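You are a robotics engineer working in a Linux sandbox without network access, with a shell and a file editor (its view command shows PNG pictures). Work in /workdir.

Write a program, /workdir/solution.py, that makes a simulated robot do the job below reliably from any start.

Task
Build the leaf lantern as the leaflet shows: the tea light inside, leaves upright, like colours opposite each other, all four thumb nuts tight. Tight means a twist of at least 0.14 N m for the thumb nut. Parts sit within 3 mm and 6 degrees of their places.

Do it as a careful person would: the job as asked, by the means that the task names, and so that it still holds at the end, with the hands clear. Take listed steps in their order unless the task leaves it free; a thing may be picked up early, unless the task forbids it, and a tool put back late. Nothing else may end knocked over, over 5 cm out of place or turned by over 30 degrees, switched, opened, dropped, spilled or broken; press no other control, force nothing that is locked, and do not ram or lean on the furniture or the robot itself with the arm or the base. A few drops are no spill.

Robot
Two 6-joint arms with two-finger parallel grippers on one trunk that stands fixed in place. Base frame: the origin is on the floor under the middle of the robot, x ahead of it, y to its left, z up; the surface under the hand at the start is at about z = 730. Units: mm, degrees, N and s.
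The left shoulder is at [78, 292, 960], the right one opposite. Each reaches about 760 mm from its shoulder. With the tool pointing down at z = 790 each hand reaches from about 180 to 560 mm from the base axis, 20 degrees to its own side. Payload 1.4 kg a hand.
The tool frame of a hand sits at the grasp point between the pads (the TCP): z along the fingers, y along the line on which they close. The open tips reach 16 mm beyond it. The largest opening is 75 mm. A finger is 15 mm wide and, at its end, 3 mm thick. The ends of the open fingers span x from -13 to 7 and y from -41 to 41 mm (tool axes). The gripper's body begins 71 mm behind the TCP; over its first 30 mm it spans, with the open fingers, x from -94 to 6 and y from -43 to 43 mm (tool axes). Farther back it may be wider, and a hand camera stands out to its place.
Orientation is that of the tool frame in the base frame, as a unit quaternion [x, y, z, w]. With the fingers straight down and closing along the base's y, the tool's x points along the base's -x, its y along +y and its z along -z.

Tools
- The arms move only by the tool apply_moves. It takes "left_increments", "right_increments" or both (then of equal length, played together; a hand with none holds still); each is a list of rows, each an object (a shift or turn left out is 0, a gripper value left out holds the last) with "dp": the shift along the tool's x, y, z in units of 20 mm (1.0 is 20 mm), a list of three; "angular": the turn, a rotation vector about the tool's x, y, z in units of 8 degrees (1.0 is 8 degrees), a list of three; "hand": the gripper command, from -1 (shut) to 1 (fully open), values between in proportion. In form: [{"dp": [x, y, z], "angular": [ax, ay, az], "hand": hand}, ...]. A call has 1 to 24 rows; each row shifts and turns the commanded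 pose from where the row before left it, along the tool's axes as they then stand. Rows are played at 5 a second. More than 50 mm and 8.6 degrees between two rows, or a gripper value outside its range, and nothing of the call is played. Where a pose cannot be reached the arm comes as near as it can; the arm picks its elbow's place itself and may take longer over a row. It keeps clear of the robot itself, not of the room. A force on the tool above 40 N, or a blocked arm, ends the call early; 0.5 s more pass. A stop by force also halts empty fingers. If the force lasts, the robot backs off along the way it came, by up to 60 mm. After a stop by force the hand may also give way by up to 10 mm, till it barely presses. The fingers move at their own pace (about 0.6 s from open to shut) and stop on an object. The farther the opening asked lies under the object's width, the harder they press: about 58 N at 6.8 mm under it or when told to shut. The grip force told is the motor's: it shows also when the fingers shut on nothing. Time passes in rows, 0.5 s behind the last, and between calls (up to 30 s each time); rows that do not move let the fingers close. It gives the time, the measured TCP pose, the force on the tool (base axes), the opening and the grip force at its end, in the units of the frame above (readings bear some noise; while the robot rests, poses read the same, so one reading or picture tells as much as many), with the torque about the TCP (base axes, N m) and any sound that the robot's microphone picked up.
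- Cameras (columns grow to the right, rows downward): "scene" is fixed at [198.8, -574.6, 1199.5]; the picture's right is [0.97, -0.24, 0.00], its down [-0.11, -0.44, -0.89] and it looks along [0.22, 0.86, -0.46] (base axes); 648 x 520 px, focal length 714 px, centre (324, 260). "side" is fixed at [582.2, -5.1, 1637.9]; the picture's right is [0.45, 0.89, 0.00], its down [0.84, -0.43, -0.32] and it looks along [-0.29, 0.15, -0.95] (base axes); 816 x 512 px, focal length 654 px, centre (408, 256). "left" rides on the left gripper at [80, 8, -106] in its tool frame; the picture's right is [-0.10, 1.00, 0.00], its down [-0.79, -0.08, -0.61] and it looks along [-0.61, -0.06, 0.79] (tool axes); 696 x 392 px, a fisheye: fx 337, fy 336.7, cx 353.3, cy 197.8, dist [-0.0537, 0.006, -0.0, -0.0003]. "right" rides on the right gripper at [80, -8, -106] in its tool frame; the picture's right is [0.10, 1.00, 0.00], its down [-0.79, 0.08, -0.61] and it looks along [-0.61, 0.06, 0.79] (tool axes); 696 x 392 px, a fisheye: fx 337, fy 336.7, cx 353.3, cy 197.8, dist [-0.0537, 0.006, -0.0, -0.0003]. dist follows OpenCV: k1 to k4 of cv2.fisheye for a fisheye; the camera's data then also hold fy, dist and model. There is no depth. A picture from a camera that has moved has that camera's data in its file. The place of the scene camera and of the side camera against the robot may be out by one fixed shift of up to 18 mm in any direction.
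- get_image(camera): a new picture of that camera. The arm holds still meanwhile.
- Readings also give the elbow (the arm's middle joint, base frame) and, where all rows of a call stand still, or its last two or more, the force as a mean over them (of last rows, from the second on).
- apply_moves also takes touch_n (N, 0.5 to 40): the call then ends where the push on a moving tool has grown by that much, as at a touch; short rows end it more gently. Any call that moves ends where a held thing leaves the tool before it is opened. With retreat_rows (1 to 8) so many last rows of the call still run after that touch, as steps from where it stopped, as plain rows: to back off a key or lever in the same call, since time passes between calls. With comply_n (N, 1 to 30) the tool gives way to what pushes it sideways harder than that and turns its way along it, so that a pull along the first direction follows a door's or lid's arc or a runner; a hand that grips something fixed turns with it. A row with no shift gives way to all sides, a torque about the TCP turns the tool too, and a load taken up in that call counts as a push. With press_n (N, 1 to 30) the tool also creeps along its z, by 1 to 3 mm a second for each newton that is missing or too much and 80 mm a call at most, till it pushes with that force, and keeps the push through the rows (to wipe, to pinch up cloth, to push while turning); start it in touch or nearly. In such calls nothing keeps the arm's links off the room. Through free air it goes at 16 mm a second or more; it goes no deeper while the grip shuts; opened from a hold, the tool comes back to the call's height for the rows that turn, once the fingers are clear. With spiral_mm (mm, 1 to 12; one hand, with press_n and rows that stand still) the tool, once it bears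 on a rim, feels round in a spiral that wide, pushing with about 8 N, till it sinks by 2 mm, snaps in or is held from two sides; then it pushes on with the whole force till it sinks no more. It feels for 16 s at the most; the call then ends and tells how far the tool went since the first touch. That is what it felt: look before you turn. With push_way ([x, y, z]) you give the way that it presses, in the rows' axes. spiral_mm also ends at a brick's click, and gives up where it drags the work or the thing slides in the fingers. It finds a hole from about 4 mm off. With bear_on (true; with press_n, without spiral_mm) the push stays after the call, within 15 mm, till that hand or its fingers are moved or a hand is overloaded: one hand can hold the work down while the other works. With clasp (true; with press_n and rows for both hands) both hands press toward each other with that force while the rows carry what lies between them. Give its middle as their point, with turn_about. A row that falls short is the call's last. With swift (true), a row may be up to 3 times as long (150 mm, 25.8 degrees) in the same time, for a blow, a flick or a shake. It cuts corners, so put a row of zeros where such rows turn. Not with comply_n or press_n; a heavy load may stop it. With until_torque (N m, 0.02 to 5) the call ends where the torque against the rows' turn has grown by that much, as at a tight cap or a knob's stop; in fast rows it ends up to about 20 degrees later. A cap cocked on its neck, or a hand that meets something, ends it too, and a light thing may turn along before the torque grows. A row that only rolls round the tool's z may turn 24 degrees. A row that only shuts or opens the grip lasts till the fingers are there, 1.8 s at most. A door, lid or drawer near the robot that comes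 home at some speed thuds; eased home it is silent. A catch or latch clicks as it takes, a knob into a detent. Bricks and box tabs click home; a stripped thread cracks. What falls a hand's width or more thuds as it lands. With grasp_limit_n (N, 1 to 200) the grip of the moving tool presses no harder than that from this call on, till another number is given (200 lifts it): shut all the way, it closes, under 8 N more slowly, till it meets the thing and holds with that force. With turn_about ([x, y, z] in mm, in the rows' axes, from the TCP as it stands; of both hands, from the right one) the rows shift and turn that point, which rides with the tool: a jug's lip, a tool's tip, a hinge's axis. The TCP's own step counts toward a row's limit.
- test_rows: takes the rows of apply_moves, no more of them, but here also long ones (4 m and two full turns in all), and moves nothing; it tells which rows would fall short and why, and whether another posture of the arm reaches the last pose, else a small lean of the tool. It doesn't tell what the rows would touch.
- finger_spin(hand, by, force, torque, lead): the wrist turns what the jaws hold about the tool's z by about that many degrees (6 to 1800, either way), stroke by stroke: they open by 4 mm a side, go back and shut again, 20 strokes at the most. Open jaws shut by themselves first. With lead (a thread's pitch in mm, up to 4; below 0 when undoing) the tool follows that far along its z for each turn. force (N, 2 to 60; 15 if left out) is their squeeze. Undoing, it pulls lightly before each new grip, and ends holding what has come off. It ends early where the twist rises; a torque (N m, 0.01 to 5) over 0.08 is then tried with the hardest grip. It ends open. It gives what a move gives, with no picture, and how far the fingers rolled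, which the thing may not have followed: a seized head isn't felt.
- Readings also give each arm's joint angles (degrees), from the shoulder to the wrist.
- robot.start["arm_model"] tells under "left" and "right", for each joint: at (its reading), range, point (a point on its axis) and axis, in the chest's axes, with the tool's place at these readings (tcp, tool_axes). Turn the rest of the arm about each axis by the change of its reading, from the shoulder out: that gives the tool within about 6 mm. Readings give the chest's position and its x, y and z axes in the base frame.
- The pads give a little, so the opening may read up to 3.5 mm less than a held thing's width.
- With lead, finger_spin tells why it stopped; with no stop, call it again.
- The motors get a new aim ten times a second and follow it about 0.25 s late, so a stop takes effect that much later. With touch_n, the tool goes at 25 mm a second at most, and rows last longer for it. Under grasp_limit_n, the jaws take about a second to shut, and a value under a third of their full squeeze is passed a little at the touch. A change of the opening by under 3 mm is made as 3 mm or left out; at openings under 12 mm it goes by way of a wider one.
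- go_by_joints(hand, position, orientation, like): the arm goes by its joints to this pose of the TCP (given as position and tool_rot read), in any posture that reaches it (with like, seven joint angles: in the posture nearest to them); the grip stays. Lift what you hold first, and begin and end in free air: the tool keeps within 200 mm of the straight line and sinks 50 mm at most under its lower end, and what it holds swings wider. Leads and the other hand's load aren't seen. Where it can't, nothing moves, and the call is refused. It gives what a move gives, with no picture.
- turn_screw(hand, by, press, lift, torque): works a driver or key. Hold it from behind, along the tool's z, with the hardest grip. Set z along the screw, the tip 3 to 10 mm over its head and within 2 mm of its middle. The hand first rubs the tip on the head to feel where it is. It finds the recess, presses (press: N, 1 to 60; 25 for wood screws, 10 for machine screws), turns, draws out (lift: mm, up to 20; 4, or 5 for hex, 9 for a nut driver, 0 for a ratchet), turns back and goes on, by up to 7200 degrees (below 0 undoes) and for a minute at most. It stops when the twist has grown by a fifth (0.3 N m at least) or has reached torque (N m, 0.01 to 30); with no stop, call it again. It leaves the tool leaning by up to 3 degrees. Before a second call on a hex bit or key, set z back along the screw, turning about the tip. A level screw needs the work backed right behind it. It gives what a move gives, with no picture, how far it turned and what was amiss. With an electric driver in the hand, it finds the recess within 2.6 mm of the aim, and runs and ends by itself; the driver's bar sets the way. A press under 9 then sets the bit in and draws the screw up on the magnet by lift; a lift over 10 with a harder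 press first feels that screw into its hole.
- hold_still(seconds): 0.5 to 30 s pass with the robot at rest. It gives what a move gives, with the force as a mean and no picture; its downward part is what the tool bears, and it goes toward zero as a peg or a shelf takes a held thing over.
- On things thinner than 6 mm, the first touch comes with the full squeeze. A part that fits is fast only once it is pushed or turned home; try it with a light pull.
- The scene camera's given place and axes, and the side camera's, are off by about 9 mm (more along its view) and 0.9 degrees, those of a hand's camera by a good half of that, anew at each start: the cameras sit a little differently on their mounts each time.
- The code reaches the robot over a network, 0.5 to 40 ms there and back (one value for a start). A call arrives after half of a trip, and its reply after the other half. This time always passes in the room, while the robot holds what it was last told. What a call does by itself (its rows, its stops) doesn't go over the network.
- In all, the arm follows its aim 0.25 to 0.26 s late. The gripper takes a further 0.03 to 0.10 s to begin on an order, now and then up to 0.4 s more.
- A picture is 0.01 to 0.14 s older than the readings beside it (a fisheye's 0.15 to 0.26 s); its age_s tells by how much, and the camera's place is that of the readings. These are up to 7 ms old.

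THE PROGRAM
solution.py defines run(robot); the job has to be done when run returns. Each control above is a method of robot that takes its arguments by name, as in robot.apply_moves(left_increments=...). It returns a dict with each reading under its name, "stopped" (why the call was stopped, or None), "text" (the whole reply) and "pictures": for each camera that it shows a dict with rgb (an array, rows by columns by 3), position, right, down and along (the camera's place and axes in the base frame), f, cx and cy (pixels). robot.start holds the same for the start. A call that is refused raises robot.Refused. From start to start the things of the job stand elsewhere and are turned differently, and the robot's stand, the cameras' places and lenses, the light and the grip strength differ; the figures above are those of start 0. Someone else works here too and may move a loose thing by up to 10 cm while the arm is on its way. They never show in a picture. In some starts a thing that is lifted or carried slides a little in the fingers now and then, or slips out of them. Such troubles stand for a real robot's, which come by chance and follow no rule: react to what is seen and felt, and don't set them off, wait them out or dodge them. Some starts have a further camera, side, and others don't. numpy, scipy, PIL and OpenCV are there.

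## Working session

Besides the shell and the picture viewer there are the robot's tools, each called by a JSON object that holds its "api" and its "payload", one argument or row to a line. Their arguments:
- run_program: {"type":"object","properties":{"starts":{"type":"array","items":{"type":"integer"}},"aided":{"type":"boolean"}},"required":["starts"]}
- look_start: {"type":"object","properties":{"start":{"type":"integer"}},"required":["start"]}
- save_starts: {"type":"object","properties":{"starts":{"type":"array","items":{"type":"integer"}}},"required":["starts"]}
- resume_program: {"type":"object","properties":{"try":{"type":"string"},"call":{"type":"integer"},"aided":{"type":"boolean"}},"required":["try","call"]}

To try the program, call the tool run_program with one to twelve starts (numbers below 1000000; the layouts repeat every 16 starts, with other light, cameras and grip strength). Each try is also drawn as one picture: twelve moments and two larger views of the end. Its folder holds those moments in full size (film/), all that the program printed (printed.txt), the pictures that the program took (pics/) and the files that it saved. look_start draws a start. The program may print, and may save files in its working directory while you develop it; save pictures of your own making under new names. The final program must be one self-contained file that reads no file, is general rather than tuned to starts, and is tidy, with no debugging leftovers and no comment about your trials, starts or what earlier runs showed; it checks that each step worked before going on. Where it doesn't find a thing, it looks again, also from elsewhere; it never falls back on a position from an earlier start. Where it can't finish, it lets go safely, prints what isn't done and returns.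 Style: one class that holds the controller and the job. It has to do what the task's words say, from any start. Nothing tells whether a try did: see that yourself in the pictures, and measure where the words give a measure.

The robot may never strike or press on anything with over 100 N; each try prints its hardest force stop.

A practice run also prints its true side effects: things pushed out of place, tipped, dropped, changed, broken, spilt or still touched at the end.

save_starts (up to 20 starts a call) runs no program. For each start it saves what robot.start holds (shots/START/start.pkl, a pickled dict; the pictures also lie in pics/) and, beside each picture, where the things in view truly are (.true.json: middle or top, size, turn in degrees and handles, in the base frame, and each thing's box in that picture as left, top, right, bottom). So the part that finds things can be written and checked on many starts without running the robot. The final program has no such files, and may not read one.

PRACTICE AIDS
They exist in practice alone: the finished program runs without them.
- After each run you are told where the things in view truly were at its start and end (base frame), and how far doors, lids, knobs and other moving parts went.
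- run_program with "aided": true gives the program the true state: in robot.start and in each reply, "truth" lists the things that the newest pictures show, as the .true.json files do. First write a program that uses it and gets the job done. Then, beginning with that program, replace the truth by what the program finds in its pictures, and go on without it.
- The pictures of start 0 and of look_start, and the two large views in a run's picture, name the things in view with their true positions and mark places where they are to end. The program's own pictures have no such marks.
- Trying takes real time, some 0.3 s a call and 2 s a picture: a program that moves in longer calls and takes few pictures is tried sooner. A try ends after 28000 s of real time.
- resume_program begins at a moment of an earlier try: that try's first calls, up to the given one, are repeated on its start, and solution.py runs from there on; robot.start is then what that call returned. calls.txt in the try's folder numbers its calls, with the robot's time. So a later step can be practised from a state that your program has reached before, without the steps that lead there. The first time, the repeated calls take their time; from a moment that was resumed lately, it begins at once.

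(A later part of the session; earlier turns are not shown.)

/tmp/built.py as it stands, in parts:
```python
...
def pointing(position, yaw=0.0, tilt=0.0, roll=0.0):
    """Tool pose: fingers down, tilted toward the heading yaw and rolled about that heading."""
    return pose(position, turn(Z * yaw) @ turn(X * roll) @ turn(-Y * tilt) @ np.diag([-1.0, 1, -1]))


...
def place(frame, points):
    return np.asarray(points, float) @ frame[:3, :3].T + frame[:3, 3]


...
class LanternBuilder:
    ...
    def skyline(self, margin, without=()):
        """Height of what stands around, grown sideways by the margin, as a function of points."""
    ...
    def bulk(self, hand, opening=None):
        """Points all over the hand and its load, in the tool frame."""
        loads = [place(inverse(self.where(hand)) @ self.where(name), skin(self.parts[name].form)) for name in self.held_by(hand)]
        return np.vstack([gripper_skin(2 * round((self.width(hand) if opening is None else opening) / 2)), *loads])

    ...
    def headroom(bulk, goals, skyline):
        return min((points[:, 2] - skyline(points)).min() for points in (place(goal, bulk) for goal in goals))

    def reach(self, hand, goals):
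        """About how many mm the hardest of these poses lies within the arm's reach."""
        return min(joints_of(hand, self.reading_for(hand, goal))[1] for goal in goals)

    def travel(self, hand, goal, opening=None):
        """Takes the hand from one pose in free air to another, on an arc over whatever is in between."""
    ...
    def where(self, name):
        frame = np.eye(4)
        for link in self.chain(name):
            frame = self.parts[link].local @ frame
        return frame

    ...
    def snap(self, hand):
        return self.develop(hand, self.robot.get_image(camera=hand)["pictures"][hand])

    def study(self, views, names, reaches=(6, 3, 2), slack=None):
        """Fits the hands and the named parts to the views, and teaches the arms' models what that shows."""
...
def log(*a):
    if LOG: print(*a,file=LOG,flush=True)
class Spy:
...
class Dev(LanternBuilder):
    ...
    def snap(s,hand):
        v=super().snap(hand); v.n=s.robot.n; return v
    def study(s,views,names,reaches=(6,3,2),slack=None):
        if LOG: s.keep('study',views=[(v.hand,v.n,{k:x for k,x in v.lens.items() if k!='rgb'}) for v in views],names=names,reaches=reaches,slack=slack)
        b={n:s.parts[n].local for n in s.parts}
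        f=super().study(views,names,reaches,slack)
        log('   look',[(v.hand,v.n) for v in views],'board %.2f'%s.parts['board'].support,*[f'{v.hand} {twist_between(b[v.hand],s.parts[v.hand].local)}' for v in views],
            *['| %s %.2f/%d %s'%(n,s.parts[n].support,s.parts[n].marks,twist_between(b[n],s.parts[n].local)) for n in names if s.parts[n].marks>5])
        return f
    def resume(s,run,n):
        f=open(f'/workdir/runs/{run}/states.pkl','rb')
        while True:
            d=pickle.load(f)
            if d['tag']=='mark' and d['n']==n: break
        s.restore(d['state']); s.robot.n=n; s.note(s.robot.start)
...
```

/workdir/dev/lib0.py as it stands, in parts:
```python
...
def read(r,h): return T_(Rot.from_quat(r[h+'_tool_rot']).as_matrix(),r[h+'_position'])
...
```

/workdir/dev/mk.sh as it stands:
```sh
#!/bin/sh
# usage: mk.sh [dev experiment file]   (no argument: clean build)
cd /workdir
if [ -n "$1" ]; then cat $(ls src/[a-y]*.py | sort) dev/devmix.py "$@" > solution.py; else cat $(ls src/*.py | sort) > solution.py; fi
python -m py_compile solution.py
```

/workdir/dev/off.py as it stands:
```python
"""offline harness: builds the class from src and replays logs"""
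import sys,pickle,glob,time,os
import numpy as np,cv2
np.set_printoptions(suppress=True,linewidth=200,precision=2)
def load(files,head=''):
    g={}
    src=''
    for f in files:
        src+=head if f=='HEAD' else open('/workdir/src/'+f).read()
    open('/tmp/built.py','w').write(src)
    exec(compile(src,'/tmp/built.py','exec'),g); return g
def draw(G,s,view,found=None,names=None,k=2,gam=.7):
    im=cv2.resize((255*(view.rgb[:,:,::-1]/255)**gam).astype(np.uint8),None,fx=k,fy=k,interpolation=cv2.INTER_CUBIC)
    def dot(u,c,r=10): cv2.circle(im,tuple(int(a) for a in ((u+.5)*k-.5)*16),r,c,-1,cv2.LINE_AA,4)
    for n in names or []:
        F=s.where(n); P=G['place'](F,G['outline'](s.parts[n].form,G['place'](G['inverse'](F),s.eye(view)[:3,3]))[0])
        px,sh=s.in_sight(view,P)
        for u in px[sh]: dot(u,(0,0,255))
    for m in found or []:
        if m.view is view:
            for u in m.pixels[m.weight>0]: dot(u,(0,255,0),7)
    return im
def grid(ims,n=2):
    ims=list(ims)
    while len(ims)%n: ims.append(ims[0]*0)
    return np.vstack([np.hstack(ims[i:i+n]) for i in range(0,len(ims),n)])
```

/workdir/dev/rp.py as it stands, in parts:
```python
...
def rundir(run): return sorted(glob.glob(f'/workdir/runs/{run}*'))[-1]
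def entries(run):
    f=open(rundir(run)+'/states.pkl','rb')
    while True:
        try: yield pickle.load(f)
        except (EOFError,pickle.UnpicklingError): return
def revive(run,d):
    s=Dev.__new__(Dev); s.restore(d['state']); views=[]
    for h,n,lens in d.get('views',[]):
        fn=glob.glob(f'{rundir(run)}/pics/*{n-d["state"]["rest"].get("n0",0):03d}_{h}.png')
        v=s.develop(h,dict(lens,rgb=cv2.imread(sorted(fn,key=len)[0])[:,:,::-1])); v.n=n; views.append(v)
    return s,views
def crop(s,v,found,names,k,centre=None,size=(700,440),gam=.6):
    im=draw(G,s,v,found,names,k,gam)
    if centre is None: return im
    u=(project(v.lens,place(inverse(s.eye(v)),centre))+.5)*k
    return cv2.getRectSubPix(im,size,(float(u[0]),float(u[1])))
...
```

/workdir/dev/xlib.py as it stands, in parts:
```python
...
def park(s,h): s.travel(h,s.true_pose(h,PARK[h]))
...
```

View /workdir/start0/pics/000_scene.png

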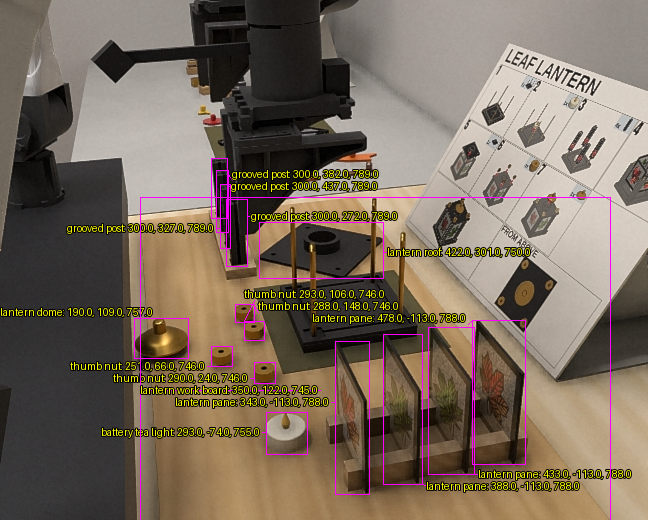

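View /workdir/start0/pics/000_right.png

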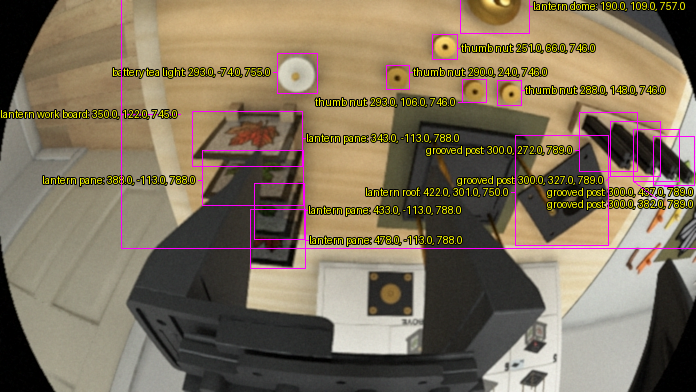

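```bash
cd /workdir; ls runs/008_start14/pics | grep png | tr '\n' ' '; echo; grep -n "look" runs/008_start14/log.txt | head -20 | cut -c1-200; head -30 runs/008_start14/calls.txt | cut -c1-200; rm -f dev/ba1.pkl; df -h /workdir | tail -1; du -sh runs/*
```

```text
000_left.png 000_right.png 000_scene.png 000_side.png 005_left.png 007_left.png 009_left.png 012_left.png 014_left.png 016_left.png 020_right.png 022_right.png 025_right.png 027_right.png 030_right.png 032_right.png 036_left.png 039_left.png 041_left.png 043_left.png 045_left.png 048_left.png 050_left.png 052_left.png 059_left.png 063_left.png 066_left.png 068_left.png 070_left.png 075_left.png 077_left.png 079_left.png 082_left.png 085_left.png 087_left.png 089_left.png 092_left.png 098_left.png 104_left.png 106_left.png 109_left.png 111_left.png 113_left.png 115_left.png 118_left.png 120_left.png 124_left.png 126_left.png 128_left.png 130_left.png 132_left.png 135_left.png 137_left.png 140_left.png 142_left.png 144_left.png 147_left.png 149_left.png 151_left.png 153_left.png 155_left.png 159_left.png 161_left.png 163_left.png 165_left.png 168_left.png 170_left.png 172_left.png 174_left.png 177_left.png 179_left.png 181_left.png 183_left.png 185_left.png 188_left.png 190_left.png 193_left.png 196_left.png 198_left.png 200_left.png 202_left.png 204_left.png 206_left.png 211_left.png 216_left.png 223_left.png 225_left.png 227_left.png 229_left.png 231_left.png 233_left.png 236_left.png 238_left.png 243_right.png 245_right.png 247_right.png 249_right.png 251_right.png 253_right.png 255_right.png 262_right.png 266_right.png 273_right.png 275_right.png 277_right.png 279_right.png 281_right.png 283_right.png 285_right.png 287_right.png 
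8:   look [('left', 4)] board 0.97 left [-0.77 -0.59 -0.25 -0.07  0.12 -0.03] | base 0.81/245 [ 0.5  -0.48 -0.    0.    0.   -0.01]
10:   look [('left', 6)] board 0.97 left [ 0.14 -0.08  0.03 -0.01 -0.03  0.02] | base 0.82/338 [-0.11 -0.   -0.    0.    0.   -0.04]
12:   look [('left', 8)] board 0.99 left [ 0.05  0.42  0.06  0.05  0.01 -0.05] | base 0.90/305 [-0.11  0.4   0.    0.    0.    0.03]
15:   look [('left', 10)] board 0.97 left [-1.28 -1.1   0.49 -0.   -0.26  0.09] | base 0.85/301 [-0.12  0.02  0.   -0.    0.    0.02]
17:   look [('left', 12)] board 0.99 left [ 0.08  1.43  0.08 -0.11  0.01 -0.12] | base 0.87/339 [ 0.13 -0.03 -0.    0.   -0.   -0.07]
19:   look [('left', 14)] board 0.99 left [0.38 0.36 0.15 0.02 0.19 0.01] | base 0.80/286 [-0.02 -0.04  0.    0.    0.    0.02]
25:   look [('right', 17)] board 0.92 right [-0.39  0.8  -0.36  0.09  0.05 -0.01] | base 0.79/235 [ 0.23  0.65  0.   -0.   -0.    0.05]
27:   look [('right', 19)] board 0.92 right [-0.04  0.15 -0.02  0.01 -0.   -0.03] | base 0.79/304 [-0.07  0.21 -0.   -0.   -0.    0.02]
29:   look [('right', 21)] board 0.99 right [ 0.07 -0.38  0.29 -0.04 -0.    0.07] | base 0.87/308 [-0.15 -0.51  0.   -0.   -0.   -0.13]
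32:   look [('right', 23)] board 0.97 right [-0.94  2.43  0.49 -0.07  0.13 -0.21] | base 0.87/298 [-0.08  0.13  0.    0.    0.    0.1 ]
34:   look [('right', 25)] board 0.99 right [ 0.17 -1.08  0.09  0.05 -0.01  0.06] | base 0.84/349 [ 0.22 -0.21 -0.   -0.   -0.   -0.04]
36:   look [('right', 27)] board 0.98 right [-0.03 -0.39  0.47  0.18  0.06  0.05] | base 0.83/323 [ 0.08 -0.13  0.    0.    0.    0.03]
41:   look [('left', 30)] board 0.92 left [-0.36  0.41 -0.98 -0.03 -0.14  0.08] | light 0.42/70 [-0.42  0.26 -0.    0.   -0.    0.  ] | base 0.66/71 [-0.14 -0.11 -0.    0.   -0.    0.18]
43:   look [('left', 32)] board 0.93 left [-0.76 -0.28 -0.39  0.05 -0.03 -0.04] | light 0.30/74 [ 0.03 -0.37 -0.   -0.   -0.   -0.  ] | base 0.76/40 [ 0.45 -0.1   0.    0.    0.   -0.02]
45:   look [('left', 34)] board 0.84 left [-0.98  0.26 -0.32  0.02 -0.02 -0.16] | light 0.51/76 [ 0.55  0.06 -0.    0.   -0.   -0.  ] | base 0.88/21 [-0.2   0.06 -0.   -0.   -0.   -0.03]
48:   look [('left', 36)] board 0.93 left [-0.17 -0.03  0.19 -0.08  0.06 -0.02] | light 0.37/60 [ 0.22  0.36 -0.    0.    0.   -0.  ] | base 0.93/28 [ 0.82  0.    0.   -0.    0.   -0.11]
50:   look [('left', 38)] board 0.97 left [-0.29 -0.08  0.29 -0.   -0.02 -0.02] | light 0.64/58 [ 0.51 -0.28 -1.54  0.49  0.7   0.01] | base 0.78/58 [-0.2  -0.02  0.   -0.    0.    0.14]
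53:   look [('left', 40)] board 1.00 left [ 0.83 -1.17  1.69 -0.06  0.03  0.2 ] | light 0.70/60 [ 1.55 -0.27 -1.33  0.28 -1.98 -0.  ] | base 0.91/194 [-0.85  0.17  0.   -0.   -0.   -0.09]
55:   look [('left', 42)] board 0.99 left [-0.12 -0.56  0.25 -0.07 -0.09  0.04] | light 0.73/60 [ 0.15  0.02 -0.47  0.12  0.21  0.  ] | base 0.93/230 [-0.15  0.05  0.   -0.    0.   -0.  ]
57:   look [('left', 44)] board 0.99 left [ 0.11 -0.29  0.35 -0.1  -0.01  0.02] | light 0.74/61 [ 0.19  0.02 -0.24  0.1  -0.13  0.  ] | base 0.95/233 [ 0.12  0.06  0.   -0.   -0.    0.02]
1 1.8 s apply_moves
2 4.9 s apply_moves
3 7.2 s apply_moves
4 7.2 s get_image
5 8.8 s apply_moves
6 8.8 s get_image
7 10.8 s apply_moves
8 10.8 s get_image
9 14.9 s apply_moves
10 14.9 s get_image
11 16.9 s apply_moves
12 16.9 s get_image
13 19.5 s apply_moves
14 19.6 s get_image
15 22.8 s apply_moves
16 25.1 s apply_moves
17 25.1 s get_image
18 26.6 s apply_moves
19 26.7 s get_image
20 28.6 s apply_moves
21 28.6 s get_image
22 32.6 s apply_moves
23 32.7 s get_image
24 34.7 s apply_moves
25 34.7 s get_image
26 37.3 s apply_moves
27 37.3 s get_image
28 40.9 s apply_moves
29 45.1 s apply_moves
30 45.1 s get_image
/dev/vda        252G  2.1G   80G   3% /
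6.7M	runs/002_start0
70M	runs/003_start0
99M	runs/004_start14
96M	runs/004_start3
102M	runs/004_start6
101M	runs/004_start9
26M	runs/005_start6
3.7M	runs/006_start6
3.7M	runs/007_start6
49M	runs/008_start14
```

```bash
cd /workdir; python - <<'E'
import json,glob
for s in range(16):
    T={}
    for f in glob.glob(f'shots/{s}/**/*.true.json',recursive=True):
        d=json.load(open(f))
        if s==0 and 'right' in f: print(json.dumps(d)[:1500])
        items=d if isinstance(d,list) else d.get('things',d)
        for t in items:
            T[(t['name'],tuple(t.get('centre',t.get('middle',[]))))]=t
    P=[k[1] for k in T if k[0]=='grooved post']
    o=(P[0][0]+50,min(p[1] for p in P)-150)
    print(s,o,[(k[0].split()[-1],int(k[1][0]-o[0]),int(k[1][1]-o[1]),T[k].get('yaw')) for k in sorted(T) if k[0] in('thumb nut','lantern dome','battery tea light','lantern roof')])
E
```

```text
{"time_s": 0.0, "things": [{"name": "battery tea light", "centre": [293.0, -74.0, 755.0], "size": [37.0, 37.0, 33.0], "yaw": 100.0, "tilt": 0, "foot_top_z": [739.0, 772.0], "box": [277, 53, 317, 93]}, {"name": "grooved post", "centre": [300.0, 437.0, 789.0], "size": [20.0, 20.0, 100.0], "yaw": -90.0, "tilt": 0, "foot_top_z": [739.0, 839.0], "box": [653, 136, 694, 185]}, {"name": "lantern pane", "centre": [343.0, -113.0, 788.0], "size": [86.0, 3.0, 98.0], "yaw": -90.0, "tilt": 2, "foot_top_z": [739.0, 837.0], "box": [192, 111, 302, 166]}, {"name": "grooved post", "centre": [300.0, 382.0, 789.0], "size": [20.0, 20.0, 100.0], "yaw": -90.0, "tilt": 0, "foot_top_z": [739.0, 839.0], "box": [633, 129, 679, 181]}, {"name": "lantern pane", "centre": [433.0, -113.0, 788.0], "size": [86.0, 3.0, 98.0], "yaw": -90.0, "tilt": 2, "foot_top_z": [739.0, 837.0], "box": [254, 183, 304, 239]}, {"name": "grooved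 post", "centre": [300.0, 327.0, 789.0], "size": [20.0, 20.0, 100.0], "yaw": -90.0, "tilt": 0, "foot_top_z": [739.0, 839.0], "box": [610, 121, 660, 176]}, {"name": "lantern pane", "centre": [478.0, -113.0, 788.0], "size": [86.0, 3.0, 98.0], "yaw": -90.0, "tilt": 2, "foot_top_z": [739.0, 837.0], "box": [250, 209, 305, 268]}, {"name": "grooved post", "centre": [300.0, 272.0, 789.0], "size": [20.0, 20.0, 100.0], "yaw": -90.0, "tilt": 0, "foot_top_z": [739.0, 839.0], "box": [579, 112, 637, 171]}, {"name": "lantern pane", "centre": [388.0, -113.0, 788.0], "size": [86.0, 3.0, 98.0], "yaw": -90.0
0 (350.0, 122.0) [('light', -57, -196, 100.0), ('dome', -160, -13, 77.0), ('roof', 72, 179, 138.0), ('nut', -99, -56, -65.0), ('nut', -62, 26, 158.0), ('nut', -60, -98, 5.0), ('nut', -57, -16, -101.0)]
1 (450.0, -28.0) [('light', -70, -312, -19.0), ('dome', -148, -293, 83.0), ('roof', 62, 204, -14.0), ('nut', -109, 105, -170.0), ('nut', -108, -25, -168.0), ('nut', -57, -28, 22.0), ('nut', -47, 30, -112.0)]
2 (450.0, -28.0) [('light', -43, -192, -16.0), ('dome', 45, -134, -141.0), ('roof', 115, 282, -175.0), ('nut', -105, 25, -90.0), ('nut', -103, -17, -137.0), ('nut', -45, -78, 169.0), ('nut', 37, 97, -90.0)]
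3 (400.0, 22.0) [('light', -172, -66, 154.0), ('dome', -68, -324, 10.0), ('roof', 134, 300, -94.0), ('nut', -105, -85, -90.0), ('nut', -105, -30, -90.0), ('nut', -71, 109, 95.0), ('nut', -53, -107, -145.0)]
4 (400.0, -28.0) [('light', 10, -351, -89.0), ('dome', 79, -133, 86.0), ('roof', 98, 206, -53.0), ('nut', -105, -85, -90.0), ('nut', -64, 21, 51.0), ('nut', -47, 71, -167.0), ('nut', -42, -74, -28.0)]
5 (500.0, 22.0) [('light', -169, -233, -70.0), ('dome', -168, -95, 172.0), ('roof', 107, 319, 135.0), ('nut', -104, 25, 113.0), ('nut', -59, 54, -83.0), ('nut', -31, 108, -121.0), ('nut', -30, -96, -29.0)]
6 (350.0, -28.0) [('light', -159, 66, -123.0), ('dome', -101, -358, -15.0), ('roof', 67, 246, 92.0), ('nut', -105, -7, -118.0), ('nut', -66, -5, 175.0), ('nut', -51, 86, -121.0), ('nut', -48, -59, 162.0)]
7 (350.0, 122.0) [('light', -56, -263, 67.0), ('dome', 126, -125, 88.0), ('roof', 62, 263, 170.0), ('nut', -104, 32, 163.0), ('nut', -64, 51, -87.0), ('nut', -57, -87, -132.0), ('nut', 3, 107, 45.0)]
8 (450.0, 22.0) [('light', -12, -117, -173.0), ('dome', -51, -268, 93.0), ('roof', 105, 229, -112.0), ('nut', -105, 89, -52.0), ('nut', -75, -61, 6.0), ('nut', -62, 93, 154.0), ('nut', -39, 11, 124.0)]
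9 (400.0, 72.0) [('light', 56, -142, 114.0), ('dome', -107, -239, -25.0), ('roof', 98, 247, 77.0), ('nut', -76, 114, -169.0), ('nut', -64, -85, 148.0), ('nut', -57, 4, 82.0), ('nut', -26, 106, 153.0)]
10 (450.0, 122.0) [('light', -187, 37, 131.0), ('dome', 80, -341, -69.0), ('roof', 103, 247, -105.0), ('nut', -105, -30, -90.0), ('nut', -89, 53, -80.0), ('nut', -44, -84, -46.0), ('nut', -39, -13, -42.0)]
11 (500.0, -78.0) [('light', -162, -25, -75.0), ('dome', -132, -342, 42.0), ('roof', 89, 211, 79.0), ('nut', -63, -50, -28.0), ('nut', -54, 50, 57.0), ('nut', -9, -111, 121.0), ('nut', 35, 100, 38.0)]
12 (500.0, -28.0) [('light', -185, 27, -65.0), ('dome', -130, -222, 64.0), ('roof', 133, 302, 91.0), ('nut', -103, -2, -91.0), ('nut', -63, 37, -136.0), ('nut', -45, 80, -15.0), ('nut', -30, -105, 7.0)]
13 (400.0, -28.0) [('light', -113, -19, 139.0), ('dome', -57, -333, 95.0), ('roof', 113, 177, 3.0), ('nut', -105, 80, -90.0), ('nut', -60, 13, 96.0), ('nut', -57, -63, 26.0), ('nut', -53, -109, 20.0)]
14 (350.0, 22.0) [('light', -118, 84, 138.0), ('dome', -128, -286, -161.0), ('roof', 72, 270, -51.0), ('nut', -105, -30, -90.0), ('nut', -55, -108, -167.0), ('nut', -52, 91, -153.0), ('nut', -49, 8, 122.0)]
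15 (500.0, -28.0) [('light', -165, -86, 34.0), ('dome', -160, -174, 87.0), ('roof', 53, 244, -4.0), ('nut', -99, 1, 117.0), ('nut', -53, 81, 48.0), ('nut', -44, -19, -17.0), ('nut', 4, 107, -101.0)]
```

```bash
cd /workdir; python - <<'E'
import re
p='dev/rp.py'; s=open(p).read()
s=s.replace('''def revive(run,d):''','''def picfile(run,n):
    R=rundir(run); calls=[int(l.split()[0]) for l in open(R+'/calls.txt') if 'get_image' in l]
    pics=sorted([f for f in glob.glob(R+'/pics/*.png') if not os.path.basename(f).startswith('000_')],key=lambda f:int(os.path.basename(f).split('_')[0]))
    return dict(zip(calls[::-1],pics[::-1]))[n]
def revive(run,d):''')
s=s.replace('''        fn=glob.glob(f'{rundir(run)}/pics/*{n-d["state"]["rest"].get("n0",0):03d}_{h}.png')
''','').replace("cv2.imread(sorted(fn,key=len)[0])","cv2.imread(picfile(run,n))")
open(p,'w').write(s)
E
cd dev; python rp.py 008 ../v/a.png 30,3,light,10,n 34,3,light,10,n 44,3,light,10,n 8,3,base,10,n; cat crop.py; ls ../shots/14 ../shots/14/pics
```

```text
import sys,pickle,cv2,numpy as np
L=pickle.load(open(sys.argv[1]+'/log.pkl','rb'))['log']
ims=[]
for a in sys.argv[3:]:
    i,x,y,w=[int(v) for v in a.split(',')]
    im=L[i]['pic']['rgb'][:,:,::-1]
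    c=cv2.getRectSubPix(np.ascontiguousarray(im),(w,w*3//4),(x,y))
    c=cv2.resize(c,(720,540),interpolation=cv2.INTER_CUBIC)
    c=(255*(c/255.)**.55).astype(np.uint8)
    cv2.putText(c,a,(5,25),0,.8,(0,0,255),2); ims.append(c)
while len(ims)%2: ims.append(ims[0]*0)
cv2.imwrite(sys.argv[2],np.vstack([np.hstack(ims[i:i+2]) for i in range(0,len(ims),2)]))
../shots/14:
pics
start.pkl

../shots/14/pics:
000_left.json
000_left.png
000_left.true.json
000_right.json
000_right.png
000_right.true.json
000_scene.json
000_scene.png
000_scene.true.json
000_side.json
000_side.png
000_side.true.json
```

View /workdir/v/a.png

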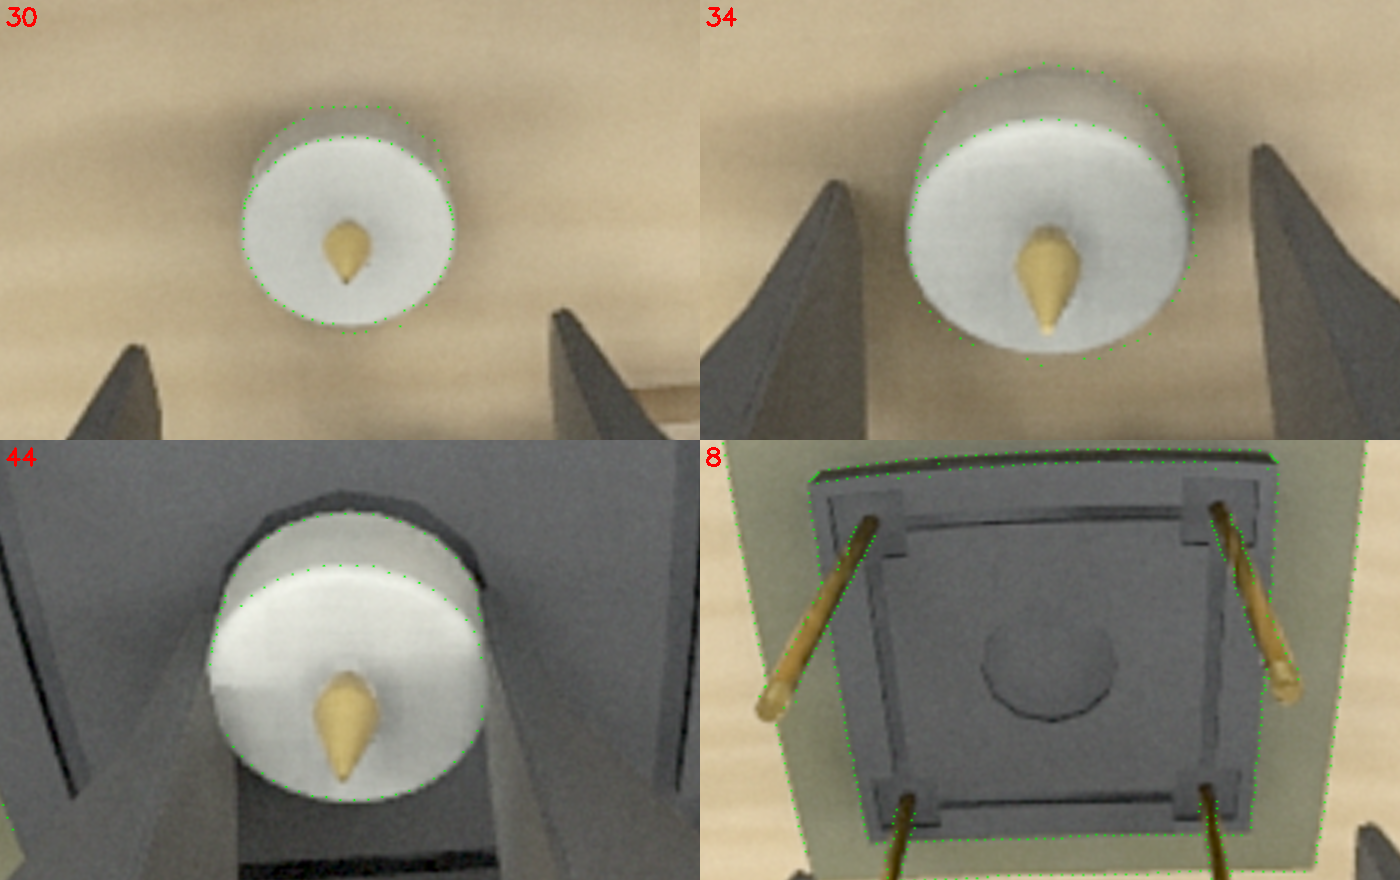

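```bash
cd /workdir; cat > dev/x4.py <<'E'

def run(robot):
    s=Dev(Spy(robot)); s.resume('008_start14',28)
    for h,n in (('left','roof'),('left','nut2'),('left','light'),('right','dome'),('right','nut1')):
        p=s.where(n)[:3,3]; log(n,p)
        sky=s.skyline(5); bulk=s.bulk(h,75); got=0
        for y,t,z in ((0,0,50),(-60,0,45),(60,0,45),(0,35,45),(-60,35,45),(60,35,45),(-100,20,45),(100,20,45)):
            T=pointing(p+z*Z,y,t)
            if s.reach(h,[T])>5 and s.headroom(bulk,[T],sky)>5:
                try: s.travel(h,T,75)
                except s.Trouble: continue
                v=s.snap(h); s.study([v],['base']); log('VIEW',n,y,t,v.n)
        park(s,h)
E
sh dev/mk.sh dev/xlib.py dev/x4.py
```

```text
(no output)
```

{"api": "resume_program", "payload": {
  "try": "runs/008_start14",
  "call": 28
}}

```text
start 14: the program ran to its end; ended at 160 s after 61 calls; force stops 0; side effects: none; picture: runs/009_start14/film.png
truly, at the start (base frame, mm): battery tea light middle [232.0, 106.0, 755.0], turned 138.0 degrees; grooved post middle [300.0, 337.0, 789.0], turned -90.0 degrees; lantern pane middle [344.0, -213.0, 788.0], turned -90.0 degrees; grooved post middle [300.0, 282.0, 789.0], turned -90.0 degrees; lantern pane middle [434.0, -213.0, 788.0], turned -90.0 degrees; grooved post middle [300.0, 227.0, 789.0], turned -90.0 degrees; lantern pane middle [479.0, -213.0, 788.0], turned -90.0 degrees; grooved post middle [300.0, 172.0, 789.0], turned -90.0 degrees; lantern pane middle [389.0, -213.0, 788.0], turned -90.0 degrees; lantern roof middle [422.0, 292.0, 749.0], turned -51.0 degrees; lantern dome middle [222.0, -264.0, 757.0], turned -161.0 degrees; thumb nut middle [298.0, 113.0, 746.0], turned -153.0 degrees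; thumb nut middle [301.0, 30.0, 746.0], turned 122.0 degrees; thumb nut middle [245.0, -8.0, 746.0], turned -90.0 degrees; thumb nut middle [295.0, -86.0, 746.0], turned -167.0 degrees; lantern work board middle [350.0, 22.0, 745.0], turned -90.0 degrees
truly, at the end (base frame, mm): battery tea light middle [232.0, 106.0, 755.0], turned 138.0 degrees; grooved post middle [300.0, 337.0, 789.0], turned -90.0 degrees; lantern pane middle [344.0, -213.0, 788.0], turned -90.0 degrees; grooved post middle [300.0, 282.0, 789.0], turned -90.0 degrees; lantern pane middle [434.0, -213.0, 788.0], turned -90.0 degrees; grooved post middle [300.0, 227.0, 789.0], turned -90.0 degrees; lantern pane middle [479.0, -213.0, 788.0], turned -90.0 degrees; grooved post middle [300.0, 172.0, 789.0], turned -90.0 degrees; lantern pane middle [389.0, -213.0, 788.0], turned -90.0 degrees; lantern roof middle [422.0, 292.0, 749.0], turned -51.0 degrees; lantern dome middle [222.0, -264.0, 757.0], turned -161.0 degrees; thumb nut middle [298.0, 113.0, 746.0], turned -153.0 degrees; thumb nut middle [301.0, 30.0, 746.0], turned 122.0 degrees; thumb nut middle [245.0, -8.0, 746.0], turned -90.0 degrees; thumb nut middle [295.0, -86.0, 746.0], turned -167.0 degrees; leaf pane middle [346.0, 508.0, 739.0], turned 0.0 degrees
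```

```bash
cd /workdir; grep -E "VIEW|^(roof|nut|light|dome)" runs/009_start14/log.txt | tr '\n' ';'; cd dev; python - <<'E'
from rp import *
E={}
for d in entries('009'):
    for v in d.get('views',[]): E[v[1]]=d
V=[l.split() for l in open(rundir('009')+'/log.txt') if l.startswith('VIEW')]
for nm,k in (('roof',2),('nut',6),('dome',4),('light',4)):
    ims=[]
    for _,n,y,t,c in V:
        if n.startswith(nm):
            d=E[int(c)]; s,views=revive('009',d); f=s.study(views,d['names']); v=views[0]
            im=crop(s,v,None,[],k,place(s.where(n),[0,0,10]),(600,420),.6); cv2.putText(im,f'{c} {n} {y} {t}',(5,25),0,.8,(0,0,255),2); ims.append(im)
    cv2.imwrite(f'../v/{nm}.png',grid(ims[:9],3))
E
```

```text
roof [ 72. 270.   0.];VIEW roof 0 0 30;VIEW roof -60 0 32;VIEW roof 60 0 35;VIEW roof -60 35 38;VIEW roof 60 35 40;VIEW roof -100 20 43;VIEW roof 100 20 46;nut2 [-105.  -30.    0.];VIEW nut2 0 0 50;VIEW nut2 -60 0 52;VIEW nut2 0 35 54;VIEW nut2 -60 35 56;VIEW nut2 -100 20 58;light [-118.   84.    0.];VIEW light -60 0 62;VIEW light 60 0 65;VIEW light 0 35 67;VIEW light -60 35 69;VIEW light -100 20 71;dome [-128. -286.    0.];VIEW dome 0 0 74;VIEW dome -60 0 76;VIEW dome 60 0 78;VIEW dome -60 35 80;VIEW dome 100 20 82;nut1 [-49.   8.   0.];VIEW nut1 0 35 85;VIEW nut1 60 35 87;
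```

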